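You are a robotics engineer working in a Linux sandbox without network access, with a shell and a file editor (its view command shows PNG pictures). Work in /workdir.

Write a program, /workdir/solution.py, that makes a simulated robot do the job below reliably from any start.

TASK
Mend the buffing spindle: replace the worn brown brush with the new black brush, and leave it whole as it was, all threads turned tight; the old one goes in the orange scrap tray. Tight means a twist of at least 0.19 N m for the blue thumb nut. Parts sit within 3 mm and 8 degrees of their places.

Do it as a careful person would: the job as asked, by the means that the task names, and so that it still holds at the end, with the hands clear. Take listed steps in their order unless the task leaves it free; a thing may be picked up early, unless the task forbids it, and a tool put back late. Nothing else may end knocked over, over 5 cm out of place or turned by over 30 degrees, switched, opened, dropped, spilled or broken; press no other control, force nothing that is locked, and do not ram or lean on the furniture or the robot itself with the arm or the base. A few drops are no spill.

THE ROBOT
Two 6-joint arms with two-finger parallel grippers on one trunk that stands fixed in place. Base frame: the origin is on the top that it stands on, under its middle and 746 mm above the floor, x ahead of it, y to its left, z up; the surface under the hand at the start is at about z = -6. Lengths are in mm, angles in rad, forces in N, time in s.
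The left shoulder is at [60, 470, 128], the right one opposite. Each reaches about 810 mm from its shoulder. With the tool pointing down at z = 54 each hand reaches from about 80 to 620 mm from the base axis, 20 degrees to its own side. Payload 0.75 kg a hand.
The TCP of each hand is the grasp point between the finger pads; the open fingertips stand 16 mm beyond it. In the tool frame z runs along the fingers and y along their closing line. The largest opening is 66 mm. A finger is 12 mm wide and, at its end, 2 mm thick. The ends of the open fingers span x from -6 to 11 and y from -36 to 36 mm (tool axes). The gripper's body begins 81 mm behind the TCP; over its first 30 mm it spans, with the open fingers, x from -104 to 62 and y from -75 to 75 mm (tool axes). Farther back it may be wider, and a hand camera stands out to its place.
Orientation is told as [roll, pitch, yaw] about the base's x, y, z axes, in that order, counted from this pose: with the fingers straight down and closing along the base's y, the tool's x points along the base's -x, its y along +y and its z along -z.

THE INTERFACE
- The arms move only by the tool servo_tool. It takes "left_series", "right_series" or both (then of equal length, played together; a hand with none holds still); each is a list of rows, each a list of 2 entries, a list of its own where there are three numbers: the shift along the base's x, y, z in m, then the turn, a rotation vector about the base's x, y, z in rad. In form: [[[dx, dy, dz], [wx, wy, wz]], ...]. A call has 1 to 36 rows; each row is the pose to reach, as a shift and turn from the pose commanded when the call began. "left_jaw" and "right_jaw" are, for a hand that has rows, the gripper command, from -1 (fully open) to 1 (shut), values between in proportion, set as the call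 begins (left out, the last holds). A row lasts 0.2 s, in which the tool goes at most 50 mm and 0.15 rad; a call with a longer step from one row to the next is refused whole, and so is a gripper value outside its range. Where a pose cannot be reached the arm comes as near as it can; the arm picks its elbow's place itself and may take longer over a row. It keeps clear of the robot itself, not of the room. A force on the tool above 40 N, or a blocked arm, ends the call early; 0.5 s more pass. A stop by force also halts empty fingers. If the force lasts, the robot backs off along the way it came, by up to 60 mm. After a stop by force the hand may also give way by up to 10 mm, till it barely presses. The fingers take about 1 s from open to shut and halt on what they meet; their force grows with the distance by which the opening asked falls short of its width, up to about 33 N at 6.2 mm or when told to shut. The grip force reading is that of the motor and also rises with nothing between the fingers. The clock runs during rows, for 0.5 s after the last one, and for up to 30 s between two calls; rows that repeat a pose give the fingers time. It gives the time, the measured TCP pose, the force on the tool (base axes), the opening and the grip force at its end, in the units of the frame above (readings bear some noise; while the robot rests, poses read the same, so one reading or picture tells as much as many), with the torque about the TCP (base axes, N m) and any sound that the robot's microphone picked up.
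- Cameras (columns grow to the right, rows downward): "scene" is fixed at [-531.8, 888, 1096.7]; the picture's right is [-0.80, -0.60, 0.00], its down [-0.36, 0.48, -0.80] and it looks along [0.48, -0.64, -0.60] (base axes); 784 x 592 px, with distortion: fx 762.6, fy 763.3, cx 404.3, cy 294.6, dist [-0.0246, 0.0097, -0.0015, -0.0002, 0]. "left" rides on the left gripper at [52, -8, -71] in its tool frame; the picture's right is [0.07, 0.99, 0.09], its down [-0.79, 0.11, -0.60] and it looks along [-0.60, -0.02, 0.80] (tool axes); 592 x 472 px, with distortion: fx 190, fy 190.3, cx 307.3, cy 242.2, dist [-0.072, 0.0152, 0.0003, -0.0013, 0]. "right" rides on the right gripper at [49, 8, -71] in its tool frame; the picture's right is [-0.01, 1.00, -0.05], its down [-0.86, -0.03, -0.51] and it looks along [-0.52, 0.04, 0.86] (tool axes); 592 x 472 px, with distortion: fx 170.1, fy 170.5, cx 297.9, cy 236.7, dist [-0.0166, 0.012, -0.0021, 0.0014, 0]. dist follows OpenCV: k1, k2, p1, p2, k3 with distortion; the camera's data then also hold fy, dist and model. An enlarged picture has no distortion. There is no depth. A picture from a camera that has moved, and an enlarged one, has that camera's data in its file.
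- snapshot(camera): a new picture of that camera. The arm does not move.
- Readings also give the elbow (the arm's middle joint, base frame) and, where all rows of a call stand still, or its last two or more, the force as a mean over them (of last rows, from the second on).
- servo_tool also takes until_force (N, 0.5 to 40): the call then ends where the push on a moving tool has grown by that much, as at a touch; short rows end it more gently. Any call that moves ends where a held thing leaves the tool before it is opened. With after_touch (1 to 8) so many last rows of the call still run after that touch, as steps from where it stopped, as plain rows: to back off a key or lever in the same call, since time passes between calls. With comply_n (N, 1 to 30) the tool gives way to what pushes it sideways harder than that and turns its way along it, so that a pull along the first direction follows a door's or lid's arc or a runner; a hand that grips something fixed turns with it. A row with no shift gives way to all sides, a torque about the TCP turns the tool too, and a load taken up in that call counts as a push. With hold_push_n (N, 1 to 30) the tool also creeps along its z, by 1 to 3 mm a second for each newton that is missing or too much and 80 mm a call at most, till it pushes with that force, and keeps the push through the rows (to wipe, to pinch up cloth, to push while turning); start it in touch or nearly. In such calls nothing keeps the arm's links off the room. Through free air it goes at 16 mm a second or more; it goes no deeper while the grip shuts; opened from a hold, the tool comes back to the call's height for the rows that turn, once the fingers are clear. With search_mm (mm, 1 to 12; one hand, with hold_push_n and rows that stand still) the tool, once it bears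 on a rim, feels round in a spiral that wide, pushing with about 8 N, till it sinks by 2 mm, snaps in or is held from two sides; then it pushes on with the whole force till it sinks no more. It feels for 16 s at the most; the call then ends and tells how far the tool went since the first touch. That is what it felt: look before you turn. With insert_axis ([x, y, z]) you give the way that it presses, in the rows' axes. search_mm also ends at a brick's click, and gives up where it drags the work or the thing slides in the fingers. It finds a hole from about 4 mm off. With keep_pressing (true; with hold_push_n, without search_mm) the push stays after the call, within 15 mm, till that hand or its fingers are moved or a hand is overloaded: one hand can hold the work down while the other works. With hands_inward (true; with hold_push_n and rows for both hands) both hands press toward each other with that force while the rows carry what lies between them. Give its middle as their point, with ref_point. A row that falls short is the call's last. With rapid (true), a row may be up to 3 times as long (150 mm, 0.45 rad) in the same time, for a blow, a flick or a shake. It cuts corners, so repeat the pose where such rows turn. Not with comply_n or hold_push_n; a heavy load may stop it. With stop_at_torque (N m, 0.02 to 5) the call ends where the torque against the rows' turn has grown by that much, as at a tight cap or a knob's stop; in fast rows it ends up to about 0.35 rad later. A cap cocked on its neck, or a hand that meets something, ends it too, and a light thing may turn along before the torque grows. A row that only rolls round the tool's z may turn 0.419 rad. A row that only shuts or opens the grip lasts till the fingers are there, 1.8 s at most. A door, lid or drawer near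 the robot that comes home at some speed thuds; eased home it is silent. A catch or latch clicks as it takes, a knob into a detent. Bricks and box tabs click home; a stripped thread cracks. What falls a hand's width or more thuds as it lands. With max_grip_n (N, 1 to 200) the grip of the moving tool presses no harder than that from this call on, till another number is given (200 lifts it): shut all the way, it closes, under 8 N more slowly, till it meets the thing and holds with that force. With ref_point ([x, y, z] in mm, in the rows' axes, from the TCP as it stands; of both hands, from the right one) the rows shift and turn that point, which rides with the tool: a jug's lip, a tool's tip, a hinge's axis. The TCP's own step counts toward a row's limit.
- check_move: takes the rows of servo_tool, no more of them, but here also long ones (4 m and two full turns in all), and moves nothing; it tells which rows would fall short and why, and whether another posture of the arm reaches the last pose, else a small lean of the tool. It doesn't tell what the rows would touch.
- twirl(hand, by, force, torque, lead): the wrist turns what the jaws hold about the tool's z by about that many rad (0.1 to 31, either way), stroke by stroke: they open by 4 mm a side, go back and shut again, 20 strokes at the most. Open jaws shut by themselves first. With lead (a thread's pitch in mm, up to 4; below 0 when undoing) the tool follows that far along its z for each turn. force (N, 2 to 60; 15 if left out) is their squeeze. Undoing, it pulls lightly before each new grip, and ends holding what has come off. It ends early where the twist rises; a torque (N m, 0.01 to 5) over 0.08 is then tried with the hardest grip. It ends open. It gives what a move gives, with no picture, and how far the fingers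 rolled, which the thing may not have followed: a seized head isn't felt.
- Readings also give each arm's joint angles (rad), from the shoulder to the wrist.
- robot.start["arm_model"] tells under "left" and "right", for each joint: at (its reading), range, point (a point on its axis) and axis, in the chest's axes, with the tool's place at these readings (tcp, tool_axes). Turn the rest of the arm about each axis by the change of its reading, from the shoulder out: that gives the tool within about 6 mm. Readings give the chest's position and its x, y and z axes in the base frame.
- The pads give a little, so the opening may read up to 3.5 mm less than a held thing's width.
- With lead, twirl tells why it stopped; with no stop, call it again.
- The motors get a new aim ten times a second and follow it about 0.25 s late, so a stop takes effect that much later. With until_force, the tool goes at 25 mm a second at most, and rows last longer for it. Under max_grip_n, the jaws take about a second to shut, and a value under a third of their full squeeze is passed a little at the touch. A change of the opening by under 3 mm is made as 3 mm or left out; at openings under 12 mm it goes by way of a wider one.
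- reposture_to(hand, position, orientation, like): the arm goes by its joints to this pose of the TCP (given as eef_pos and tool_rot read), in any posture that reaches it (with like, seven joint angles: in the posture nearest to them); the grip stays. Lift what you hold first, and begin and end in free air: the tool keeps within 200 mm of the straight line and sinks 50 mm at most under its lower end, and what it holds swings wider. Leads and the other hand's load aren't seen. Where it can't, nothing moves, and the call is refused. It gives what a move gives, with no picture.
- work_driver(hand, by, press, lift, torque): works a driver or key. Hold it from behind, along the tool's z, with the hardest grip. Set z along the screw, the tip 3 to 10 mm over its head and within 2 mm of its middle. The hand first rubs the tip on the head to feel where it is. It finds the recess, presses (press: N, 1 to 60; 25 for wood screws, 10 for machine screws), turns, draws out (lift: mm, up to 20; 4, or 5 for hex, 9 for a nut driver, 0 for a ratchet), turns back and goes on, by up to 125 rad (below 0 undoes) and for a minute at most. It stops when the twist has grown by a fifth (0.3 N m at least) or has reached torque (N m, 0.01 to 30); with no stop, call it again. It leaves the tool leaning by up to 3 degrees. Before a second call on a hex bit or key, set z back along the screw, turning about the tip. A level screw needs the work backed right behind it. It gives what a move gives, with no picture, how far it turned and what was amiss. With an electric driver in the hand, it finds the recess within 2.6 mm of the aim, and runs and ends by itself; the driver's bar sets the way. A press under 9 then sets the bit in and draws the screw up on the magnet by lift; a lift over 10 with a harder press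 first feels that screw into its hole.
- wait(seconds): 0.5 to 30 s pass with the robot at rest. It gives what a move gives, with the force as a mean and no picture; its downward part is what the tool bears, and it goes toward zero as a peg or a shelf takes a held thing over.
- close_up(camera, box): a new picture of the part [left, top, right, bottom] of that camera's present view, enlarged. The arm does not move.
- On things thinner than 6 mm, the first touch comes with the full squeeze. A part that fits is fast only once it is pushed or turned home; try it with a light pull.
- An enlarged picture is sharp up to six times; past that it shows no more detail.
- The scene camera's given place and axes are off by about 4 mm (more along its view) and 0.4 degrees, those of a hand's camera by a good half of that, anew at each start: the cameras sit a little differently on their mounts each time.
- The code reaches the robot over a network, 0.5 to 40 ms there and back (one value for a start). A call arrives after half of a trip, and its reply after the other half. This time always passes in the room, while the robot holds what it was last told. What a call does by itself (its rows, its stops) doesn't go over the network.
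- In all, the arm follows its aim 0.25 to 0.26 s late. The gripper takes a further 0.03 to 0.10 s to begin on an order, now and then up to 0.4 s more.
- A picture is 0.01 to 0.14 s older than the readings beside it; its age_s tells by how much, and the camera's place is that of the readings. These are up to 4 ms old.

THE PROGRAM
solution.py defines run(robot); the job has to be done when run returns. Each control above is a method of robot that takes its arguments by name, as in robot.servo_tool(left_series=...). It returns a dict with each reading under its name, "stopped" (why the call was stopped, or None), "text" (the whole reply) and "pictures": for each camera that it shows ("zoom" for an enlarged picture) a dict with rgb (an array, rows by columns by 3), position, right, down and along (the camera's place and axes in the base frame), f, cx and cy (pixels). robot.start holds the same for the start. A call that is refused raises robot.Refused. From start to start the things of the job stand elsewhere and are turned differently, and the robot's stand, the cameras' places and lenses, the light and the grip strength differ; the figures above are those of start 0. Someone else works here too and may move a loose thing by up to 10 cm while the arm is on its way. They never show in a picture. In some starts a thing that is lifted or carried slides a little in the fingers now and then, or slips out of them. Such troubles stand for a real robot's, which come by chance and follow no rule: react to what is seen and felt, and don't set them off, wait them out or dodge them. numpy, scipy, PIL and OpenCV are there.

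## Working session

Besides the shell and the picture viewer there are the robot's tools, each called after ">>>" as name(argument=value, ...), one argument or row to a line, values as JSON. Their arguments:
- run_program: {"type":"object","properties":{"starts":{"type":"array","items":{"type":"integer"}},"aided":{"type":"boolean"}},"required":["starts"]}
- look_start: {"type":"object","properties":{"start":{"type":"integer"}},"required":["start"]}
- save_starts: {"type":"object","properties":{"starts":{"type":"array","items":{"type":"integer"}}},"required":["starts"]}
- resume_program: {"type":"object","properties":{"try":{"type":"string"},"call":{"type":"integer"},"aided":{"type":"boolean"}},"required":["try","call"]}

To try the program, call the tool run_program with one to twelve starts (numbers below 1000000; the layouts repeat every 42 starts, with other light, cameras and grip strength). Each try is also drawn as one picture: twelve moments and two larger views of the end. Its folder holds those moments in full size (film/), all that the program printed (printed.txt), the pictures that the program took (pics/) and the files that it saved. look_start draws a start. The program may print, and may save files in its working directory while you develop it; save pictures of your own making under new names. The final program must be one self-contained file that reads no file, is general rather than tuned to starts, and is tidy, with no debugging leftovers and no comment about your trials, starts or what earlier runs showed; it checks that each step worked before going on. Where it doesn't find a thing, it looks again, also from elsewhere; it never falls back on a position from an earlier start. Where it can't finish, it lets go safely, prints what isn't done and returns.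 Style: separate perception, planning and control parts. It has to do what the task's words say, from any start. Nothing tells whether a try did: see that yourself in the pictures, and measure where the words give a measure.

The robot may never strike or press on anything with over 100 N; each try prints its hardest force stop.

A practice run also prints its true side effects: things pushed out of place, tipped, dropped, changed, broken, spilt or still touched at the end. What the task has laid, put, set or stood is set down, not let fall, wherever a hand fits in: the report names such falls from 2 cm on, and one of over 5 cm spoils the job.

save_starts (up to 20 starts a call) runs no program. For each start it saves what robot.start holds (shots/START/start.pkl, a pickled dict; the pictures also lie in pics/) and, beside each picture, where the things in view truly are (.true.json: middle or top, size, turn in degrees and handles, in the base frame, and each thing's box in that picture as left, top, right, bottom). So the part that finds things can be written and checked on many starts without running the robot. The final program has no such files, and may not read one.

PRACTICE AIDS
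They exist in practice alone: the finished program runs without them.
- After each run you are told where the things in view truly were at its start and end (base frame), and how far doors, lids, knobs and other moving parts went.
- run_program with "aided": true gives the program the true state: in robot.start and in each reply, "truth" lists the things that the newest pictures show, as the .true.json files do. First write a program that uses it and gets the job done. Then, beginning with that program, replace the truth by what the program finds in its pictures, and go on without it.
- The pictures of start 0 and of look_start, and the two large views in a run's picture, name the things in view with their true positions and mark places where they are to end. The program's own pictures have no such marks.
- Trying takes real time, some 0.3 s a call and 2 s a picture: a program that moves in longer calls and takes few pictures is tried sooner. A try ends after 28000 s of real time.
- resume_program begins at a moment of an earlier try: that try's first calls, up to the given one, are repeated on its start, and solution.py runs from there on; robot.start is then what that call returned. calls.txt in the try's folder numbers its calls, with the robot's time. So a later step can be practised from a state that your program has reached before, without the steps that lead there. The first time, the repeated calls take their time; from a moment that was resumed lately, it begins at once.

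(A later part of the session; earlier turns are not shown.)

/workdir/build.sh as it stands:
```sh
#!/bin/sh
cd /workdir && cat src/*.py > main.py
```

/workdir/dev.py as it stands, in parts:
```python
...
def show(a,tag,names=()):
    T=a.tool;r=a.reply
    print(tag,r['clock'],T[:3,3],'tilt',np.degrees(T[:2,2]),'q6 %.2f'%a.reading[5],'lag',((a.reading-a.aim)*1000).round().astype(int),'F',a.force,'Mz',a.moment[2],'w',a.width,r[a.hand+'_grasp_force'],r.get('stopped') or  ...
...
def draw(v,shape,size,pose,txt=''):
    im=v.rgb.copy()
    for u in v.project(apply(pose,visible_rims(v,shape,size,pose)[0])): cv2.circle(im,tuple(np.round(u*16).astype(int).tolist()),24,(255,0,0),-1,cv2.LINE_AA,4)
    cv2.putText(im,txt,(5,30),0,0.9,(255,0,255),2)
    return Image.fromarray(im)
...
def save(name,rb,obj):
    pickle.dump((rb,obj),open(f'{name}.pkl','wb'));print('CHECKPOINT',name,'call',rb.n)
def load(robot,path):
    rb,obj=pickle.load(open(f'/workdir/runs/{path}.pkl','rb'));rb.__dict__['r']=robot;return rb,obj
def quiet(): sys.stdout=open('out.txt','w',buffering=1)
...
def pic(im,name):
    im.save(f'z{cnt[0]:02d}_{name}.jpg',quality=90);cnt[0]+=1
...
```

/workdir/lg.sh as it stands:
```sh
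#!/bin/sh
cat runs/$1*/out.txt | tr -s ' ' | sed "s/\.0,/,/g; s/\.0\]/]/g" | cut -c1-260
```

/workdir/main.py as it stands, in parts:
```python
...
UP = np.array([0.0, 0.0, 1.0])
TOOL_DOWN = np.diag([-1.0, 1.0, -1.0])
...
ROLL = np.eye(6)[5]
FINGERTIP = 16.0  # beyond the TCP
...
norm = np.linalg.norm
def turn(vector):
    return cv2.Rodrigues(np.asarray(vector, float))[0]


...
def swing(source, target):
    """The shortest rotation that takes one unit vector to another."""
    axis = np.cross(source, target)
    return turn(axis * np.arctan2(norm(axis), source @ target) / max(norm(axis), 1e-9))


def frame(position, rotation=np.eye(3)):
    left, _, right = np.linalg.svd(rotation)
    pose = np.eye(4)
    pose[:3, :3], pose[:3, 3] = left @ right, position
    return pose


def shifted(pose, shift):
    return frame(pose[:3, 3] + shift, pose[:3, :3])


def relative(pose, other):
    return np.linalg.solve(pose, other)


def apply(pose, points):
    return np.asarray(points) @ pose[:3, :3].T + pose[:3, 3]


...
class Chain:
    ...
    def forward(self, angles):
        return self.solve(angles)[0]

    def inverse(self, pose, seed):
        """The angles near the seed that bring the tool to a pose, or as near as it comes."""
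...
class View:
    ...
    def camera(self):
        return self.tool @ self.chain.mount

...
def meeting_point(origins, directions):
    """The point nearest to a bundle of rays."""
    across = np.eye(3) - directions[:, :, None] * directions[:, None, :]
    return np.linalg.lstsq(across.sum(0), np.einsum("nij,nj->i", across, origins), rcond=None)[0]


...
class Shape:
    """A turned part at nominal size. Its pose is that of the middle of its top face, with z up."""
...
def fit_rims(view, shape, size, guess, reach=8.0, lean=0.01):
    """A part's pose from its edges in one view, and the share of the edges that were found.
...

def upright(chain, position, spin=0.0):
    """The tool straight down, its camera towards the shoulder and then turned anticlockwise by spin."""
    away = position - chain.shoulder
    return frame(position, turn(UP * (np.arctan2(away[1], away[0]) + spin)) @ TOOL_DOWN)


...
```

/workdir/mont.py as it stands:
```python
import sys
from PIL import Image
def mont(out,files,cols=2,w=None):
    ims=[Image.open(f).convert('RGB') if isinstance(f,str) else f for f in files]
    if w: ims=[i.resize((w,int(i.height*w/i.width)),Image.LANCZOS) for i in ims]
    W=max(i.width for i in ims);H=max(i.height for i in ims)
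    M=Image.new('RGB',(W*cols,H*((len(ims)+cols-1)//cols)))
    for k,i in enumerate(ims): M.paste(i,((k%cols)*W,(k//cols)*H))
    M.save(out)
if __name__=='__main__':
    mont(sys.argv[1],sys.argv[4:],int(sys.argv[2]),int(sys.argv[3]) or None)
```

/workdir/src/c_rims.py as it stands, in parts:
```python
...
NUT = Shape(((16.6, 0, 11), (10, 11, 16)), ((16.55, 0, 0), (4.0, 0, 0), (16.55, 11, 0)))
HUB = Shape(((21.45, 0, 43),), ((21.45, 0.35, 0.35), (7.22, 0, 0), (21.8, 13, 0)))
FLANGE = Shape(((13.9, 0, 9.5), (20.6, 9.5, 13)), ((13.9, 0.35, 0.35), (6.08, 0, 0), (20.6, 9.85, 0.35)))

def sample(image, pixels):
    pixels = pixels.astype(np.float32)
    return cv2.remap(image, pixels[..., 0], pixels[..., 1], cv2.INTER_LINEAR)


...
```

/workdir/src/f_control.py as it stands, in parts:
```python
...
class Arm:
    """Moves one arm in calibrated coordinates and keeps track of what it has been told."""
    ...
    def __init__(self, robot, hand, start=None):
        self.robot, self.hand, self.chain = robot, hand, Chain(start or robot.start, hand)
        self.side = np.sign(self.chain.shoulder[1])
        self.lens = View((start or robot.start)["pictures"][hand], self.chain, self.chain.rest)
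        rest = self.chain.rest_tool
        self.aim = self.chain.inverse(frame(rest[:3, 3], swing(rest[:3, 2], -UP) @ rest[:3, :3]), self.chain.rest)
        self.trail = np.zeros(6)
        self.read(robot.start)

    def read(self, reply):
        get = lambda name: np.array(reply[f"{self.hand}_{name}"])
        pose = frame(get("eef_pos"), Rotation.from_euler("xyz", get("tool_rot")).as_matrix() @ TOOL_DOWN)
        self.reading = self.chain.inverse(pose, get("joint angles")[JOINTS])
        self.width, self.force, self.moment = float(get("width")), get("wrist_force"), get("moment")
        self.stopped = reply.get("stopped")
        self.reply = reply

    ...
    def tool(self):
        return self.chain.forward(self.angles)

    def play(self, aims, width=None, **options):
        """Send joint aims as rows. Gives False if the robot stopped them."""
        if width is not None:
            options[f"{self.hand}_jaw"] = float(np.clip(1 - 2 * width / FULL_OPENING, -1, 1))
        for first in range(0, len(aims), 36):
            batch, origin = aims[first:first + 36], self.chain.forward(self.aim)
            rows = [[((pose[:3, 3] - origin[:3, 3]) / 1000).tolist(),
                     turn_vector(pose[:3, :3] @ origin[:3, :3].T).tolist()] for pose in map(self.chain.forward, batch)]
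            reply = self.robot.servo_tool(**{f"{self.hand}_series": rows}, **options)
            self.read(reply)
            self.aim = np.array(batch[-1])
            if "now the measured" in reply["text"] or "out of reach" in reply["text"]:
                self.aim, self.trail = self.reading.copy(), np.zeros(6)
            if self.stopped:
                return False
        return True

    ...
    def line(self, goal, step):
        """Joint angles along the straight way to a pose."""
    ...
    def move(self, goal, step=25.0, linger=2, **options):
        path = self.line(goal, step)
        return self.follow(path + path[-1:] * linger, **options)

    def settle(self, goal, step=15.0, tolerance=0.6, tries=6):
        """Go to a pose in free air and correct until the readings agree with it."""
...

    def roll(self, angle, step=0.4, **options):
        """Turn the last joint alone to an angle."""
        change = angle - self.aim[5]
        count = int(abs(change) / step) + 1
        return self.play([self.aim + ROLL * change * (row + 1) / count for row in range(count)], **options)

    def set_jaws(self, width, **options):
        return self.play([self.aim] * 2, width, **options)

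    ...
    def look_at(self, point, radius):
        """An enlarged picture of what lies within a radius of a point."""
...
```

View /workdir/v/m.jpg

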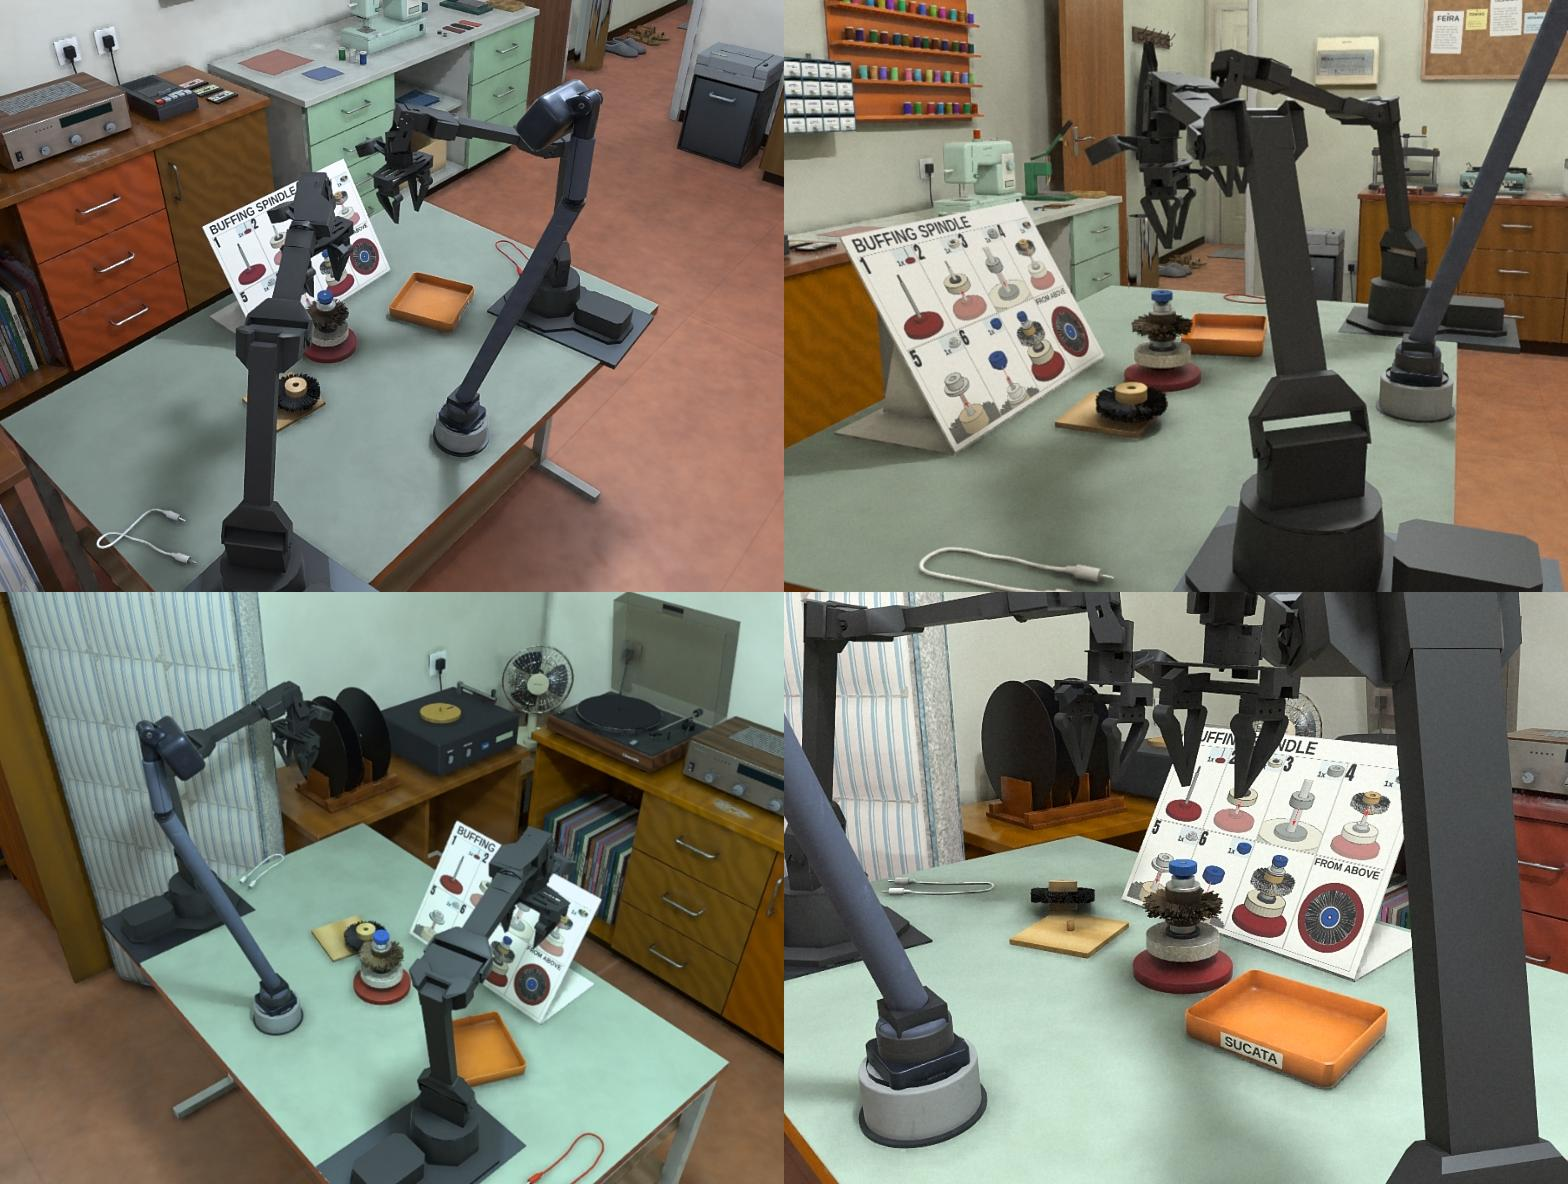

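```bash
cd /workdir && cat > t8.py <<'E'
from dev import *
rb,(arms,T,size,top,p,st)=pickle.load(open('runs/018_start8/bare.pkl','rb'))
np.set_printoptions(precision=2)
V=pickle.load(open('runs/018_start8/v_spacer.pkl','rb'))
sh=Shape(((15,-12,0),(21.5,0,4)),((21.5,0,0),))
O=[];P=[]
for v in V:
    pose,q=fit_rims(v,sh,size,frame([206.7,38.9,53]),3,0.01);O.append(v.camera[:3,3]);P.append(pose[:3,3]);print(q)
O=np.array(O);P=np.array(P);d=norm(P-O,axis=1);c=meeting_point(O,(P-O)/d[:,None]);print(c,(64.6-c[2])/size,21.5*norm(c-O,axis=1)/d)
E
python t8.py; grep -h -o "[^.;]*now the measured[^.]*\." runs/*/printed.txt runs/*/out.txt runs/*/calls.txt| cut -c1-400 | sort | uniq | tail -3; grep -l reposture runs/*/calls.txt; ./lg.sh 017 | tail -12
```

```text
0.8863636363636364
0.7613636363636364
0.9431818181818182
[206.61  39.15  51.29] 13.498167267818697 [21.91 22.33 21.93]
 the commanded pose is now the measured one ('mb nut', [200.
pworn 370.8 [331.2 128.3 96.9] tilt [-0. -0.4] q6 -0.01 lag [-3 14 -3 3 -2 -5] F [ 5.3 -6.9 -0.7] Mz 0.06 w 65.9 0.1 
pworn 372.6 [329.4 129.4 103.5] tilt [0. 1.5] q6 2.11 lag [ 8 16 -29 -18 45 8] F [-4.9 6.6 -1.3] Mz -0.05 w 65.9 0.1 
 pworn [335.4 131. 64.4] err [ 5.4 1. 25.9] scale [78.8 83. 84.5] miss [11.8 16.1 6.6] 0.0
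spacer 382.1 [207.4 38. 172.7] tilt [-1.5 0.7] q6 -2.10 lag [ -8 20 -35 19 41 -2] F [-3.2 8.6 -3.1] Mz -0.01 w 65.9 0.1 
spacer 384.0 [209.5 36.2 165.5] tilt [-0.3 0.2] q6 -0.01 lag [ -4 19 -10 3 2 -8] F [ 3.8 -9.4 1.6] Mz 0.01 w 65.9 0.0 
spacer 385.9 [208.9 38.5 171.8] tilt [0.4 1.8] q6 2.10 lag [ 5 25 -40 -16 47 -1] F [-1.2 4.5 -1. ] Mz 0.01 w 65.9 0.0 
 spacer [208.7 41.3 69.6] err [2.1 3.2 5.5] scale [98.3 96.4 97.7] miss [2.5 5.1 4. ] 0.6363636363636364
tip 389.5 [207.2 38.3 171.5] tilt [-1.6 1. ] q6 -2.11 lag [ -8 23 -36 19 44 -8] F [-1.5 6. -2.7] Mz 0.02 w 65.9 0.1 
tip 391.4 [210.2 36.4 164.4] tilt [-0.4 0.4] q6 -0.01 lag [ -6 22 -12 4 4 -9] F [ 2.9 -9.2 -0.1] Mz -0.04 w 65.9 0.1 
tip 393.2 [208.6 38.6 171. ] tilt [0.3 1.7] q6 2.10 lag [ 5 23 -35 -15 42 -4] F [-2.1 8.8 -2.5] Mz -0.01 w 65.9 0.1 
 tip [206.5 46. 122.2] err [ -0.1 7.9 -13.9] scale [123.1 119.1 114.3] miss [13.8 8.9 9.6] 0.0
CHECKPOINT bare call 210
```

```bash
cd /workdir && python - <<'E'
s=open('src/c_rims.py').read()
s=s.replace('''

def sample(''','''SPACER = Shape(((14.7, 0, 13.5), (22, 13.5, 18), (5, -73, 0)), ((14.7, 0.3, 0.3), (22.05, 13.7, 0.25)))


def sample(''',1)
s+='''

def fit_leaning(view, shape, size, guess, reach):
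    """Like fit_rims, for a part that may lean by up to about 20 degrees."""
    best = fit_rims(view, shape, size, guess, reach, 0.15)
    for angle in np.arange(6) * np.pi / 3 if best[1] < 0.85 else ():
        leant = guess @ frame(np.zeros(3), turn([0.26 * np.cos(angle), 0.26 * np.sin(angle), 0]))
        best = max(best, fit_rims(view, shape, size, leant, reach, 0.15), key=lambda fit: fit[1])
    return best


def triangulate(views, poses):
    """Join a part's poses from several views. Gives its pose, its size against the one assumed, and the rays' gap."""
    origins = np.array([view.camera[:3, 3] for view in views])
    rays = np.array(poses)[:, :3, 3] - origins
    lengths = norm(rays, axis=1)
    place = meeting_point(origins, rays / lengths[:, None])
    axis = np.sum(poses, 0)[:3, 2]
    gap = np.sum(norm(np.cross(place - origins, rays), axis=1) / lengths)
    return frame(place, swing(UP, axis / norm(axis))), np.mean(norm(place - origins, axis=1) / lengths), gap
'''
open('src/c_rims.py','w').write(s)
E
cat > src/e_planning.py <<'E'


# ======================================================================================
# Planning
# ======================================================================================

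# Poses of the left hand (x, y, z, heading, lean, spin) that show the bench and the leaflet from many sides.
SURVEY = [(310, 130, 270, 0.1, 0.0, 0.0), (200, 40, 260, 0.0, 0.0, 0.1), (290, 60, 230, -0.2, 0.5, 0.0),
          (290, 40, 270, -0.2, 0.7, 1.4), (300, 110, 280, -0.4, 0.7, -1.5), (190, 150, 220, -0.4, 0.5, -0.7),
          (190, 210, 310, -0.4, 0.0, 0.0), (200, 320, 220, -0.7, 0.3, 0.0), (300, 250, 300, -0.7, 0.7, 1.5),
          (310, 280, 230, -0.8, 0.6, -1.0), (320, 310, 280, -0.6, -0.1, 0.0)]
RESTING = (240, 370, 290, -0.5, 0.0, 0.0)
LEANS = np.arange(0, 0.61, 0.05)
BENT_ELBOW = 0.45  # a straighter arm can't correct its reach


def side_pose(side, x, y, z, heading, lean, spin):
    """A pose given for the left hand, mirrored if it is for the right."""
    rotation = Rotation.from_euler("ZYZ", [side * heading, -lean, side * spin]).as_matrix()
    return frame([x, side * y, z], rotation @ TOOL_DOWN)


def outward(chain, position):
    """The level direction from the shoulder to a position."""
    away = (position - chain.shoulder) * [1, 1, 0]
    return away / norm(away)


def facing(chain, position, lean=0.0, spin=0.0):
    """The tool down with its camera towards the shoulder, then leant outwards and rolled anticlockwise."""
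    x, y, _ = outward(chain, position)
    return side_pose(1, *position, np.arctan2(y, x), lean, spin)


def reaches(chain, pose):
    angles = chain.inverse(pose, chain.rest * (1 - ROLL))
    room = (angles - chain.offsets)[:, None] - chain.limits
    return (norm(chain.forward(angles) - pose) < 0.1 and angles[2] > BENT_ELBOW
            and room[:, 0].min() > 0.05 and room[:, 1].max() < -0.05)


def least_lean(chain, position):
    """How far the tool has to lean outwards to reach a position."""
    return next((lean for lean in LEANS if reaches(chain, facing(chain, position, lean))), LEANS[-1])


def within_reach(chain, pose, pivot):
    """A pose, leant outwards about a point as far as is needed to reach it."""
    axis = np.cross(outward(chain, pivot), UP)
    poses = [frame(pivot, turn(axis * lean)) @ shifted(pose, -pivot) for lean in LEANS]
    return next((pose for pose in poses if reaches(chain, pose)), poses[-1])


def clears(pose, tip):
    """Whether the gripper's body stays off the spindle's shaft."""
    x, y, z = apply(np.linalg.inv(pose), tip).T
    return z > -60 or not (-130 < x < 95 and abs(y) < 100)


def plan_grip(chain, part_pose, bite, lean, tip):
    """A tool pose that grips a part from above, with the fingertips so deep and leaning at least so far."""
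    top = part_pose[:3, 3]
    for angle in LEANS[LEANS >= lean]:
        for spin in (0, 0.8, -0.8, 1.6, -1.6, 2.4, -2.4):
            rotation = part_pose[:3, :3] @ turn(UP * spin) @ facing(chain, top, angle)[:3, :3]
            fingertips = top - part_pose[:3, 2] * (bite - 6 * np.sin(angle))
            pose = frame(fingertips, rotation) @ frame([-0.5 * bite * np.sin(angle), 0, -FINGERTIP])
            if clears(pose, tip) and reaches(chain, shifted(pose, 25 * UP)):
                return pose
    return None


def plan_release(chain, held, top):
    """The tool pose that stands a held part upright with its top at a position."""
    rotation = facing(chain, top)[:3, :3]
    rotation = swing(rotation @ held[:3, 2], UP) @ rotation
    return frame(top - rotation @ held[:3, 3], rotation)


def plan_peek(chain, position, height):
    """A pose from which the camera sees a position past what the hand holds."""
    rotation = facing(chain, position, 0.0, -1.3)[:3, :3]
    tcp = np.r_[position[:2], height] - rotation @ [25, 100, 0]
    return within_reach(chain, frame(tcp, rotation), tcp)
E
python - <<'E'
s=open('/workdir/src/f_control.py').read()
s=s.replace('''        self.trail = np.zeros(6)
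        self.read(robot.start)''','''        self.trail, self.aim_known = np.zeros(6), True
        self.read(robot.start)''')
s=s.replace("self.aim, self.trail = self.reading.copy(), np.zeros(6)","self.aim, self.trail, self.aim_known = self.reading.copy(), np.zeros(6), False")
s=s.replace('''    def roll(self, angle''','''    def travel(self, goal, height):
        """Go to a pose, by way of a height if it is far."""
        stations = [goal]
        if norm((goal - self.tool)[:2, 3]) > 25:
            stations[:0] = [within_reach(self.chain, high, high[:3, 3]) for high in
                            (shifted(pose, UP * (height - pose[2, 3])) for pose in (self.tool, goal) if pose[2, 3] < height - 3)]
        return all(self.move(pose, linger=1) for pose in stations)

    def slide(self, shift, step=2.0, spin=0.0):
        """Move slowly from where the tool is. Gives the way that it made."""
        start = self.tool
        self.move(frame(start[:3, 3] + shift, turn(UP * spin) @ start[:3, :3]), step, linger=4, shiver=0.06)
        return (self.tool - start)[:3, 3]

    def lower(self, height, stride=3.0):
        """Sink to a height. Gives False if something bore the tool first; it then hardly presses."""
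        behind = 0.0
        while self.tool[2, 3] > height + 0.5:
            asked = np.clip(self.tool[2, 3] - height, 1.5, stride)
            behind = max(0.0, behind + asked + self.slide(-UP * asked)[2] - 0.3)
            self.trace('lower %.1f %.1f'%(asked,behind))
            if behind > 3.0 or self.stopped:
                eased = self.line(shifted(self.tool, UP * behind), 100)[-1] - self.angles
                self.play([self.aim + eased - self.trail])
                self.trail = np.zeros(6)
                self.trace('eased')
                return False
        return True
    def trace(self,tag): pass

    def regain_aim(self):
        """After a stop the robot's aim is only roughly known: give it a new one, in free air."""
        pose = self.chain.forward(self.aim)
        orientation = Rotation.from_matrix(pose[:3, :3] @ TOOL_DOWN).as_euler("xyz")
        self.read(self.robot.reposture_to(hand=self.hand, position=pose[:3, 3].tolist(), orientation=orientation.tolist(),
                                          like=np.insert(self.aim, 2, 0).tolist()))
        self.aim_known = True

    def roll(self, angle''')
open('/workdir/src/f_control.py','w').write(s)
E
./build.sh; sed -i 's/upright(/facing(/' dev.py
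cat > solution.py <<'E'
import sys; sys.path.insert(0,'/workdir')
from dev import *
def run(robot):
    quiet()
    rb,(arms,T,size,top,p,st)=load(robot,'018_start8/bare');a=arms[0];names=['spindle','x']
    Arm.trace=lambda s,t:show(s,t,names)
    tip=top.copy()
    def measure(shape,p,name,hover=45):
        p=np.array(p,float);names[1]=name
        a.travel(facing(a.chain,p+UP*hover),tip[2]+40);V=[];P=[];g=frame(p)
        for q6 in (1.5,-1.5):
            a.roll(q6);v=a.look_at(g[:3,3],38);g,q=fit_leaning(v,shape,size,g,15);V.append(v);P.append(g);print('   fit',g[:3,3],q)
        pic(draw(v,shape,size,g),name)
        pose,k,gap=triangulate(V,P);print('measure',name,pose[:3,3],np.degrees(pose[:2,2]),k,gap);a.roll(0);return pose[:3,3]
    def inhand(shape,h):
        v=a.look_at(apply(a.tool,h[:3,3]),30);n,q=fit_rims(v,shape,size,v.tool@h,5,0.1);h=relative(v.tool,n);print('   in hand',h[:3,3],np.degrees(h[:2,2]),q);pic(draw(v,shape,size,n),'h');return h
    def take(shape,p,width,bite,lean):
        g=plan_grip(a.chain,frame(p),bite,lean,tip);a.set_jaws(width+12);a.settle(shifted(g,UP*(bite+6)));a.move(g,2,linger=4,shiver=0.06);a.trace('at %s'%g[:3,3])
        a.set_jaws(0,max_grip_n=200);a.trace('shut');h=relative(a.tool,frame(p));a.slide(UP*25,3);a.trace('lift');return h
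    def mount(shape,h,height,seatshape,seat):
        safe=tip[2]+height+h[2,3]+18
        a.travel(plan_peek(a.chain,seat,max(safe,tip[2]+45)),safe);a.move(a.tool);v=a.look_at(seat,35);g,q=fit_rims(v,seatshape,size,frame(seat),10);print('peek',g[:3,3]-seat,q);pic(draw(v,seatshape,size,g),'peek')
        over=np.r_[seat[:2],tip[2]+height+6]
        a.travel(plan_release(a.chain,h,over+UP*10),safe);h=inhand(shape,h);a.log.clear();a.settle(plan_release(a.chain,h,over));a.trace('over %s'%a.log)
        end=plan_release(a.chain,h,seat+UP*height)[2,3];print('end',end)
        if a.lower(a.tool[2,3]-12): 
            if a.tool[2,3]<end+8 or a.lower(end+5,6): a.lower(end-6)
        a.set_jaws(a.width+12);a.trace('open');a.move(shifted(a.tool,UP*40),8);a.trace('up')
    a.move(shifted(a.tool,UP*30));a.trace('before');a.move(shifted(a.tool,[0,20,0]),3,until_force=0.5);a.trace('stop');a.regain_aim();a.trace('regain')
    for q in(2,-2,0): a.roll(q);a.trace('roll')
    seat=measure(SPACER,top-UP*73*size,'spacer',100)
    nb=np.array(T[[k for k in T if 'black brush' in k][0]]['centre'])+[0,-4,26]
    p=measure(HUB,nb,'black brush');h=take(HUB,p,43,10.5,0.15);mount(HUB,h,43*size,SPACER,seat)
    seat=measure(HUB,seat+UP*43*size,'black brush',58)
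    p=measure(FLANGE,[157.3,264.7,9.4],'flange');h=take(FLANGE,p,28,8,0);mount(FLANGE,h,13*size,HUB,seat)
    seat=measure(FLANGE,seat+UP*13*size,'flange')
    p=measure(NUT,[186.4,201.7,13],'nut');h=take(NUT,p,34,11.5,0)
    save('nutheld',rb,(arms,T,size,top,seat,h,st))
    mount(NUT,h,16*size,FLANGE,seat)
    p=measure(NUT,tip+UP*6,'nut')
    save('nuton',rb,(arms,T,size,top,p,st))
    a.set_jaws(48);a.settle(facing(a.chain,p+UP*2))
    for i in range(9):
        a.roll(2.8);a.set_jaws(0,max_grip_n=15);ok=a.roll(-2.8,stop_at_torque=0.2);a.trace('turn');a.set_jaws(48)
        if not ok: break
E
```

```text
(no output)
```

>>> resume_program(
  try="018_start8",
  call=222,
  aided=true,
)

```text
start 8: the program ran to its end; ended at 710 s after 172 calls; force stops 0; side effects: the hand isn't clear of bs flange; picture: runs/019_start8/film.png
truly, at the start (base frame, mm): buffing spindle middle [206.0, 41.0, 66.0], turned -144.0 degrees; cotton buffing wheel middle [206.0, 41.0, 38.0], turned -144.0 degrees; new black brush middle [386.0, 269.0, 26.0], turned 23.0 degrees; clamp flange middle [206.0, 41.0, 112.0], turned -144.0 degrees; blue thumb nut middle [206.0, 41.0, 128.0], turned -144.0 degrees; worn brown brush middle [206.0, 41.0, 85.0], turned -144.0 degrees; scrap top [310.0, -179.0, 0.0], turned -92.0 degrees; brush board middle [354.0, 242.0, 7.0], turned -110.0 degrees; orange scrap tray middle [310.0, -179.0, 12.0], turned -92.0 degrees; leaflet middle [569.0, -36.0, 129.0], turned -97.0 degrees; red plug middle [197.0, -444.0, 2.0], turned 28.0 degrees; red lead middle [286.0, -481.0, -1.0]
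truly, at the end (base frame, mm): buffing spindle middle [204.0, 42.0, 66.0], turned -147.0 degrees; cotton buffing wheel middle [204.0, 42.0, 38.0], turned -147.0 degrees; new black brush middle [204.0, 42.0, 85.0], turned -19.0 degrees; clamp flange middle [204.0, 43.0, 112.0], turned -140.0 degrees; blue thumb nut middle [204.0, 42.0, 128.0], turned 101.0 degrees; worn brown brush middle [331.0, 135.0, 17.0], turned -124.0 degrees; scrap top [310.0, -179.0, 0.0], turned -92.0 degrees; orange scrap tray middle [310.0, -179.0, 12.0], turned -92.0 degrees; brush board middle [354.0, 242.0, 7.0], turned -110.0 degrees; red plug middle [197.0, -444.0, 2.0], turned 28.0 degrees; red lead middle [286.0, -481.0, -1.0]; leaflet middle [569.0, -36.0, 129.0], turned -97.0 degrees; red plug middle [224.0, -561.0, 2.0], turned 131.0 degrees
```

```bash
cd /workdir; ./lg.sh 019 | sed "s/('pindle', \[206, 42, 66\], -144, 0)//"; python mont.py v/m.jpg 5 350 runs/019_start8/z*.jpg
```

```text
before 407.4 [207.3 37.6 198.2] tilt [-0.2 -0. ] q6 -0.00 lag [ 1 18 -1 3 13 -1] F [-1. 2.9 -4.2] Mz -0.02 w 65.9 0.1 
stop 408.3 [207.3 38.4 198.4] tilt [-0.3 0.1] q6 -0.00 lag [ 14 99 -106 4 50 11] F [-1. 2.3 -0.4] Mz -0.03 w 65.9 0.0 stopped in row 2 (left hand): the force on the tool changed by as much as was asked; the commanded pose now lies on the row's line, as far alo
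regain 409.2 [207.4 55.9 197.8] tilt [ 0. -0.] q6 -0.01 lag [ 3 34 -8 0 13 4] F [ 2.8 -10.7 1.1] Mz 0.04 w 65.9 0.1 
roll 410.9 [208.2 56.3 197.1] tilt [ 0.2 -0.3] q6 2.00 lag [ 1 29 3 0 0 -4] F [ 2.5 -7.1 -0.2] Mz 0.02 w 65.9 0.0 
roll 413.6 [208.4 56.6 197.3] tilt [ 0.1 -0.3] q6 -1.99 lag [ 1 29 2 -1 2 10] F [ 0.8 -6. 0. ] Mz 0.0 w 65.9 0.1 
roll 415.3 [208.6 56.7 196.7] tilt [ 0.3 -0.4] q6 -0.01 lag [ 1 27 7 -2 -3 -6] F [ 4.5 -10.3 2.2] Mz 0.03 w 65.9 0.1 
 fit [206.7 38.9 63.9] 0.9855072463768116
 fit [207.2 38.7 65.6] 0.9782608695652174
measure spacer [206.7 38.7 64. ] [-0.5 -1.1] 1.0041440467684284 0.4598341142954018
 fit [388.1 265.3 50.2] 0.8771929824561403
 fit [388.7 264.8 50.3] 0.9230769230769231
measure black brush [388.4 265. 50.4] [0.8 0.4] 0.9988751860538626 0.749273729572405
at [387. 265.9 56.7] 441.0 [387.1 265.5 57.2] tilt [ 7.2 -4.6] q6 0.01 lag [ 2 6 0 1 2 -1] F [ 0.2 -0.2 2.5] Mz 0.07 w 54.8 0.1  (' brush', [386, 269, 26], 23, 1)
shut 442.3 [387.1 265.4 57.2] tilt [ 7.2 -4.7] q6 0.01 lag [ 2 6 0 2 2 -2] F [ 1.2 -0.8 3.6] Mz -0.03 w 42.2 33.0  (' brush', [386, 269, 26], 23, 1)
lift 445.4 [384. 268.2 78.7] tilt [ 6.6 -4.3] q6 0.01 lag [ 0 26 12 3 2 -10] F [ 0.9 -1.2 -4.7] Mz 0.01 w 42.2 33.2  (' brush', [383, 272, 48], 23, 1)
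peek [-0.7 1.3 1.6] 0.8226950354609929
 in hand [-0.5 0.4 6.8] [-9.5 0.5] 0.872093023255814
over [array([ 1.8, -3. , 1.5]), array([ 0.6, 1.8, -0.4]), array([ 0.1, 0.7, -0. ]), array([ 0.2, -0.4, 0.6])] 466.9 [205.9 39.7 191.7] tilt [ 3.4 -9.1] q6 0.02 lag [-3 8 12 3 -2 -5] F [ 0.9 -1.5 1.2] Mz 0.0 w 42.2 32.4  (' bru
end 112.98303906721247
lower 3.0 2.5 468.6 [206.5 38.8 191.4] tilt [ 3.8 -9.3] q6 0.02 lag [-1 8 4 -1 2 -3] F [ 1. -1.2 1.6] Mz 0.03 w 42.2 32.9  (' brush', [207, 40, 163], -16, 1)
lower 3.0 2.6 470.3 [206.5 38.5 188.9] tilt [ 3.7 -9.4] q6 0.01 lag [-2 7 4 0 0 -8] F [ 0.3 -0.2 1.6] Mz -0.02 w 42.2 32.6  (' brush', [207, 40, 160], -16, 2)
lower 3.0 1.1 472.0 [205.8 39. 184.7] tilt [ 3.7 -9.1] q6 0.02 lag [ 0 8 5 -2 2 2] F [ 1. -1.2 2.8] Mz -0.02 w 42.2 32.6  (' brush', [206, 40, 156], -16, 1)
lower 3.0 0.5 473.8 [205.9 39. 181.4] tilt [ 3.7 -9.1] q6 0.02 lag [ 0 8 6 -1 2 -3] F [-1.2 4.5 -1.7] Mz 0.0 w 42.2 32.8  (' brush', [206, 40, 152], -16, 1)
lower 1.7 0.5 475.3 [206.3 38.4 179.9] tilt [ 3.7 -9.1] q6 0.02 lag [-1 9 3 -2 2 -2] F [-0.4 -2.5 2.6] Mz 0.0 w 42.2 32.9  (' brush', [206, 40, 151], -16, 1)
lower 6.0 0.0 477.4 [206.1 38.5 172.6] tilt [ 3.7 -9. ] q6 0.02 lag [ 0 9 4 -2 2 -2] F [-0.6 2.3 -0.5] Mz -0.04 w 42.2 32.5  (' brush', [206, 40, 144], -16, 1)
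lower 6.0 0.0 479.5 [206. 38.7 166. ] tilt [ 3.5 -8.9] q6 0.01 lag [-1 8 4 1 3 -8] F [0.9 0.4 0.4] Mz -0.03 w 42.2 32.5  (' brush', [206, 40, 137], -16, 1)
lower 6.0 0.0 481.9 [206.2 39.4 158.6] tilt [ 3.6 -8.6] q6 0.02 lag [-1 9 6 -2 4 -1] F [-0.4 2.2 0. ] Mz 0.03 w 42.2 33.5  (' brush', [206, 42, 130], -16, 2)
lower 6.0 0.0 484.0 [206.2 39. 152. ] tilt [ 3.5 -8.6] q6 0.02 lag [-1 9 5 -1 3 -1] F [-0.6 1.7 0.2] Mz -0.01 w 42.2 32.8  (' brush', [206, 41, 123], -16, 2)
lower 6.0 0.0 486.1 [206.4 39.2 145.3] tilt [ 3.5 -8.6] q6 0.02 lag [-2 7 8 -1 0 -4] F [0.4 1.1 0.4] Mz 0.0 w 42.2 33.3  (' brush', [206, 41, 116], -16, 2)
lower 6.0 1.2 488.2 [206.3 39. 140.8] tilt [ 3.5 -8.6] q6 0.02 lag [-1 6 4 -1 5 0] F [-0.6 2.4 1.7] Mz 0.0 w 42.2 32.9  (' brush', [206, 41, 112], -16, 2)
lower 6.0 2.0 490.3 [206.4 39. 135.9] tilt [ 3.6 -8.7] q6 0.02 lag [-1 5 3 -2 6 2] F [0.1 2.6 7.1] Mz -0.02 w 42.2 33.1  (' brush', [206, 41, 107], -16, 2)
lower 6.0 0.8 492.4 [206.3 39.4 129. ] tilt [ 3.6 -8.5] q6 0.02 lag [ 0 6 3 -4 8 -1] F [1.1 0.1 3.9] Mz 0.03 w 42.2 32.6  (' brush', [206, 42, 100], -16, 2)
lower 6.0 0.0 494.6 [206.4 39.6 121.8] tilt [ 3.6 -8.5] q6 0.02 lag [-1 5 6 -2 4 -3] F [-0.5 1.9 2.3] Mz 0.01 w 42.2 32.3  (' brush', [206, 42, 93], -16, 1)
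lower 3.8 0.0 496.3 [206.1 39.6 117.1] tilt [ 3.5 -8.5] q6 0.02 lag [-1 6 7 -1 3 -1] F [0.9 0.7 1. ] Mz 0.0 w 42.2 32.4  (' brush', [206, 41, 88], -16, 1)
lower 3.0 0.0 498.0 [206.3 39.6 114. ] tilt [ 3.5 -8.5] q6 0.02 lag [-2 5 7 -1 2 -2] F [-1.1 0.4 2.8] Mz 0.05 w 42.2 32.7  (' brush', [206, 41, 85], -16, 1)
lower 3.0 2.3 499.7 [206.3 39.3 113.6] tilt [ 3.4 -8.5] q6 0.01 lag [ -2 2 2 1 9 -12] F [-0.3 4. 4.5] Mz -0.03 w 42.2 33.2  (' brush', [206, 41, 85], -16, 0)
lower 3.0 4.9 501.4 [206.3 39.3 113.5] tilt [ 3.4 -8.6] q6 0.01 lag [ -2 -2 -3 1 16 -16] F [-0.8 4.3 12.3] Mz -0.08 w 42.2 33.0  (' brush', [206, 41, 85], -17, 0)
eased 502.2 [206.3 39.5 113.2] tilt [ 3.5 -8.6] q6 0.02 lag [-2 13 9 0 0 -7] F [-1.1 1.5 0.4] Mz -0.04 w 42.2 32.6  (' brush', [206, 41, 85], -16, 0)
open 503.3 [206.1 39.7 113.2] tilt [ 3.5 -8.5] q6 0.02 lag [-1 13 8 -1 2 -5] F [-0.6 0.6 -1.1] Mz -0.05 w 54.0 0.0  (' brush', [206, 41, 85], -16, 0)
up 505.4 [205. 40.7 147.8] tilt [ 3.2 -8. ] q6 0.02 lag [-1 29 18 1 -3 -1] F [ 0. -1.5 -4.7] Mz 0.0 w 54.0 0.0  (' brush', [206, 41, 85], -16, 0)
 fit [206.8 38.3 106.7] 0.9588235294117647
 fit [206.5 37.7 107. ] 0.9294117647058824
measure black brush [206.6 38. 107.5] [-0.1 -0.3] 0.9949902459449071 0.436618294939468
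 fit [158.3 265.5 9. ] 0.9947916666666666
 fit [156.5 263.9 5.9] 0.9947916666666666
measure flange [157.9 265.1 10.4] [0.2 0.6] 0.976149428140126 0.34058092071682805
at [157.9 265.1 18.4] 530.8 [158.1 265.1 18.3] tilt [0.1 0. ] q6 0.01 lag [ 1 2 2 -2 1 3] F [ 1.3 -1.2 2.5] Mz 0.05 w 40.0 0.2  ('flange', [155, 267, 3], -134, 0)
shut 532.1 [157.9 265.6 18.1] tilt [0. 0.2] q6 0.01 lag [ 1 3 2 -2 3 3] F [-0.5 2.3 1. ] Mz 0.0 w 25.2 32.7  ('flange', [155, 267, 3], -134, 0)
lift 535.2 [156.7 267.4 43. ] tilt [ 0. -0.2] q6 0.00 lag [ -1 11 12 2 -2 -10] F [ 0.7 -1.8 -4.1] Mz -0.08 w 25.2 33.1  ('flange', [154, 269, 28], -135, 0)
peek [-0.7 2.5 1.3] 0.8863636363636364
 in hand [-1.1 0.3 8.5] [0.1 0.1] 0.8715083798882681
over [array([ 1.9, -2.3, 1.9]), array([ 0.6, 0.3, -0.5]), array([ 0.2, -0.1, -1.9]), array([ 0.1, 0.9, -2.1]), array([ 0.2, 0.1, -0.1])] 557.6 [206.1 38.9 163.3] tilt [-0. 0.1] q6 0.01 lag [-2 28 12 0 -3 -4] F [ 1.5 -1.9 -3.5] Mz -0.01 w 25.2 33.2 ('pindle', [
end 128.8815359852805
lower 3.0 1.3 559.5 [204.8 38.3 162. ] tilt [-0.1 -0.1] q6 0.01 lag [ 0 23 9 2 -1 -8] F [ 1.3 -4.3 -0.3] Mz -0.01 w 25.2 32.9  ('flange', [204, 41, 147], -141, 0)
lower 3.0 2.7 561.2 [205.6 37.6 160.6] tilt [ 0.1 -0.3] q6 0.01 lag [ 0 18 5 0 -1 -7] F [ 0.8 -5.8 2.2] Mz 0.04 w 25.2 33.0  ('flange', [205, 40, 145], -141, 1)
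lower 3.0 2.9 563.1 [205.3 37.8 158.1] tilt [ 0.1 -0.5] q6 0.01 lag [-1 12 7 2 -3 -6] F [ 1. -1.9 1.2] Mz -0.04 w 25.2 32.8  ('flange', [205, 40, 143], -141, 1)
lower 3.0 3.4 564.8 [205.3 37.6 155.9] tilt [ 0.2 -0.4] q6 0.01 lag [ 0 9 4 0 0 -7] F [-0.2 1.2 0.5] Mz 0.01 w 25.2 33.1  ('flange', [205, 40, 141], -141, 1)
eased 565.5 [204.9 39.4 156.9] tilt [-0. 0.1] q6 0.01 lag [ 0 20 11 0 2 -4] F [-0.8 4.5 -4. ] Mz -0.07 w 25.2 33.4  ('flange', [204, 42, 142], -141, 0)
open 566.6 [204.9 39.2 157.7] tilt [-0. 0.1] q6 0.01 lag [ 0 20 8 0 5 -4] F [-1.3 1.7 -1.9] Mz -0.05 w 37.0 0.0  ('flange', [206, 42, 112], -136, 0)
up 568.8 [204.6 39.6 193.9] tilt [ 0. -0.1] q6 0.02 lag [ 0 25 27 0 -14 -1] F [-0.5 -1.3 -3.3] Mz -0.03 w 37.0 0.0  ('flange', [206, 42, 112], -136, 0)
 fit [207.6 38.9 118.8] 0.9427083333333334
 fit [206.9 38. 119.4] 0.9635416666666666
measure flange [207.1 38.4 120.3] [-0.1 0.4] 0.9905654738249038 0.6312593839256203
 fit [186. 202.1 13.4] 1.0
 fit [186.3 201.3 12.5] 0.9689922480620154
measure nut [186.3 201.8 13.1] [-0.4 -0.8] 0.9985282787570053 0.8293938112527381
at [186.3 201.8 17.6] 593.6 [186.8 201.4 17.8] tilt [-0. -0.] q6 0.01 lag [ 2 5 0 -1 2 1] F [1.6 0.3 2.4] Mz 0.03 w 45.9 0.1  ('mb nut', [184, 204, 4], -105, 0)
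shut 594.7 [186.9 201.5 17.6] tilt [ 0. -0.] q6 0.01 lag [ 2 5 0 -1 2 0] F [ 0.2 -1. 3.9] Mz 0.03 w 32.2 32.7  ('mb nut', [185, 204, 4], -105, 0)
lift 597.9 [185.8 205.3 42. ] tilt [-0.1 0.1] q6 0.00 lag [ -1 16 13 0 0 -10] F [-0.2 0.2 -3.7] Mz -0.04 w 32.2 33.5  ('mb nut', [184, 208, 28], -106, 0)
CHECKPOINT nutheld call 337
peek [ 0.3 -0.3 -2. ] 0.96
 in hand [-2.1 0.3 5.4] [-0. 0.4] 0.8931297709923665
over [array([ 1.2, -2.2, 1.4]), array([1.2, 0.3, 0.1]), array([-0. , -0. , -0.4])] 616.0 [206.1 40.3 162.8] tilt [ 0.3 -0. ] q6 0.02 lag [-1 30 6 1 0 -4] F [ 3.2 -9. -0.2] Mz -0.04 w 30.0 33.1  ('mb nut', [206, 42, 149], -94, 
end 141.5233493846269
lower 3.0 0.3 617.7 [206. 40.7 160.4] tilt [0.4 0. ] q6 0.02 lag [ 0 24 6 -1 1 -4] F [ 0.9 -2.4 -1.4] Mz -0.01 w 30.0 33.3  ('mb nut', [206, 42, 147], -94, 0)
lower 3.0 1.0 619.4 [206.3 40.4 158.4] tilt [ 0.5 -0.1] q6 0.02 lag [-1 19 5 -1 1 -2] F [ 1.5 -2.1 0.3] Mz 0.01 w 30.0 32.9  ('mb nut', [206, 42, 145], -94, 0)
lower 3.0 0.8 621.1 [205.9 40.4 155.5] tilt [ 0.4 -0.2] q6 0.02 lag [-1 14 6 1 0 -6] F [ 1.9 -3. 1.3] Mz -0.07 w 30.0 33.5  ('mb nut', [206, 42, 142], -94, 0)
lower 3.0 1.2 622.9 [206. 40.1 153.3] tilt [ 0.5 -0.4] q6 0.02 lag [-1 9 6 1 -2 -3] F [ 1.3 -2.5 2.6] Mz 0.0 w 30.0 32.3  ('mb nut', [206, 42, 140], -94, 0)
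lower 2.4 1.6 624.6 [206.2 40.2 151.6] tilt [ 0.5 -0.4] q6 0.02 lag [-1 8 5 1 -1 -1] F [ 0.8 -2.3 2.1] Mz 0.02 w 30.0 32.7  ('mb nut', [206, 42, 138], -94, 0)
lower 1.5 0.3 626.3 [206. 40.5 149. ] tilt [ 0.6 -0.5] q6 0.02 lag [-1 6 11 -1 -7 -6] F [0.1 0.7 0.8] Mz -0.04 w 30.0 32.9  ('mb nut', [206, 42, 136], -94, 0)
lower 3.0 1.2 628.0 [206.4 40. 147.6] tilt [ 0.5 -0.4] q6 0.01 lag [ -1 9 2 0 1 -10] F [ 1.2 -2.4 1.9] Mz -0.05 w 30.0 33.0  ('mb nut', [206, 42, 134], -95, 0)
lower 3.0 3.9 629.7 [206.4 40. 147.6] tilt [ 0.6 -0.7] q6 0.02 lag [-1 1 0 0 4 -6] F [ 2. -3.5 11.5] Mz -0.02 w 30.0 33.1  ('mb nut', [206, 42, 134], -94, 0)
eased 630.5 [206.4 40. 147.5] tilt [ 0.6 -0.7] q6 0.02 lag [-1 13 10 0 -8 -4] F [ 2. -4.2 4.6] Mz -0.06 w 30.0 32.9  ('mb nut', [206, 42, 134], -94, 0)
open 631.6 [206.4 40. 147.5] tilt [ 0.6 -0.7] q6 0.02 lag [-1 14 10 0 -8 -2] F [ 1.1 -4. 0.8] Mz -0.03 w 42.2 0.0  ('mb nut', [206, 42, 134], -94, 0)
up 633.7 [205. 42.2 182.6] tilt [0.2 0.3] q6 0.02 lag [-1 27 20 2 -5 -2] F [ 0.4 -1.1 -3.3] Mz -0.03 w 42.2 0.1  ('mb nut', [206, 42, 134], -94, 0)
 fit [206.4 38.3 143.1] 0.9921259842519685
 fit [206.8 37.7 142.8] 0.921875
measure nut [206.7 38.1 142.7] [-0.4 -1.1] 1.002099050084711 0.7174583862024654
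CHECKPOINT nuton call 363
turn 652.5 [206.7 38.6 142.7] tilt [-0.1 0.3] q6 -2.79 lag [ 2 10 10 0 -4 10] F [-1.9 3.5 0.2] Mz 0.02 w 32.9 13.1  ('mb nut', [206, 42, 133], -54, 0)
turn 662.1 [204.9 39.4 141.5] tilt [-0.3 0.9] q6 -2.79 lag [ 5 12 10 -1 3 8] F [-0.8 -1. 3.2] Mz 0.02 w 32.6 12.6 ('pindle', [205, 42, 66], -145, 0) ('mb nut', [205, 42, 132], -15, 0)
turn 671.6 [205.5 38.8 141. ] tilt [-0.2 0.6] q6 -2.79 lag [ 5 12 11 -1 -2 10] F [-0.9 -2.2 -0.4] Mz 0.06 w 31.4 15.7 ('pindle', [205, 42, 66], -145, 0) ('mb nut', [205, 42, 131], 23, 0)
turn 681.5 [205.2 38.5 140.4] tilt [-0.2 0.7] q6 -2.79 lag [ 6 14 11 -2 -3 13] F [ 0.3 -3.4 0. ] Mz 0.08 w 30.3 12.9 ('pindle', [204, 42, 66], -145, 0) ('mb nut', [204, 42, 130], 63, 0)
turn 691.1 [205. 38.5 140.3] tilt [-0.2 0.8] q6 -2.79 lag [ 6 15 10 -1 -1 10] F [-0.6 -0.9 0.3] Mz 0.0 w 30.3 15.8 ('pindle', [204, 42, 66], -146, 0) ('mb nut', [204, 42, 129], 104, 0)
turn 700.8 [204.9 38.4 139.6] tilt [-0.3 0.7] q6 -2.79 lag [ 5 15 12 1 -4 12] F [-0.4 -1.8 0.5] Mz 0.03 w 30.3 14.9 ('pindle', [203, 42, 66], -146, 0) ('mb nut', [203, 42, 128], 149, 0)
turn 708.7 [200.5 36.4 139.7] tilt [-0.6 0.5] q6 1.88 lag [0 0 0 0 0 0] F [ 0.6 -2. -0.4] Mz -0.23 w 30.7 11.5 stopped in row 4 (left hand): the torque grew by the amount asked; the commanded pose is now the measured one ('pindle', [204, 42, 66], -147, 0) ('mb
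```

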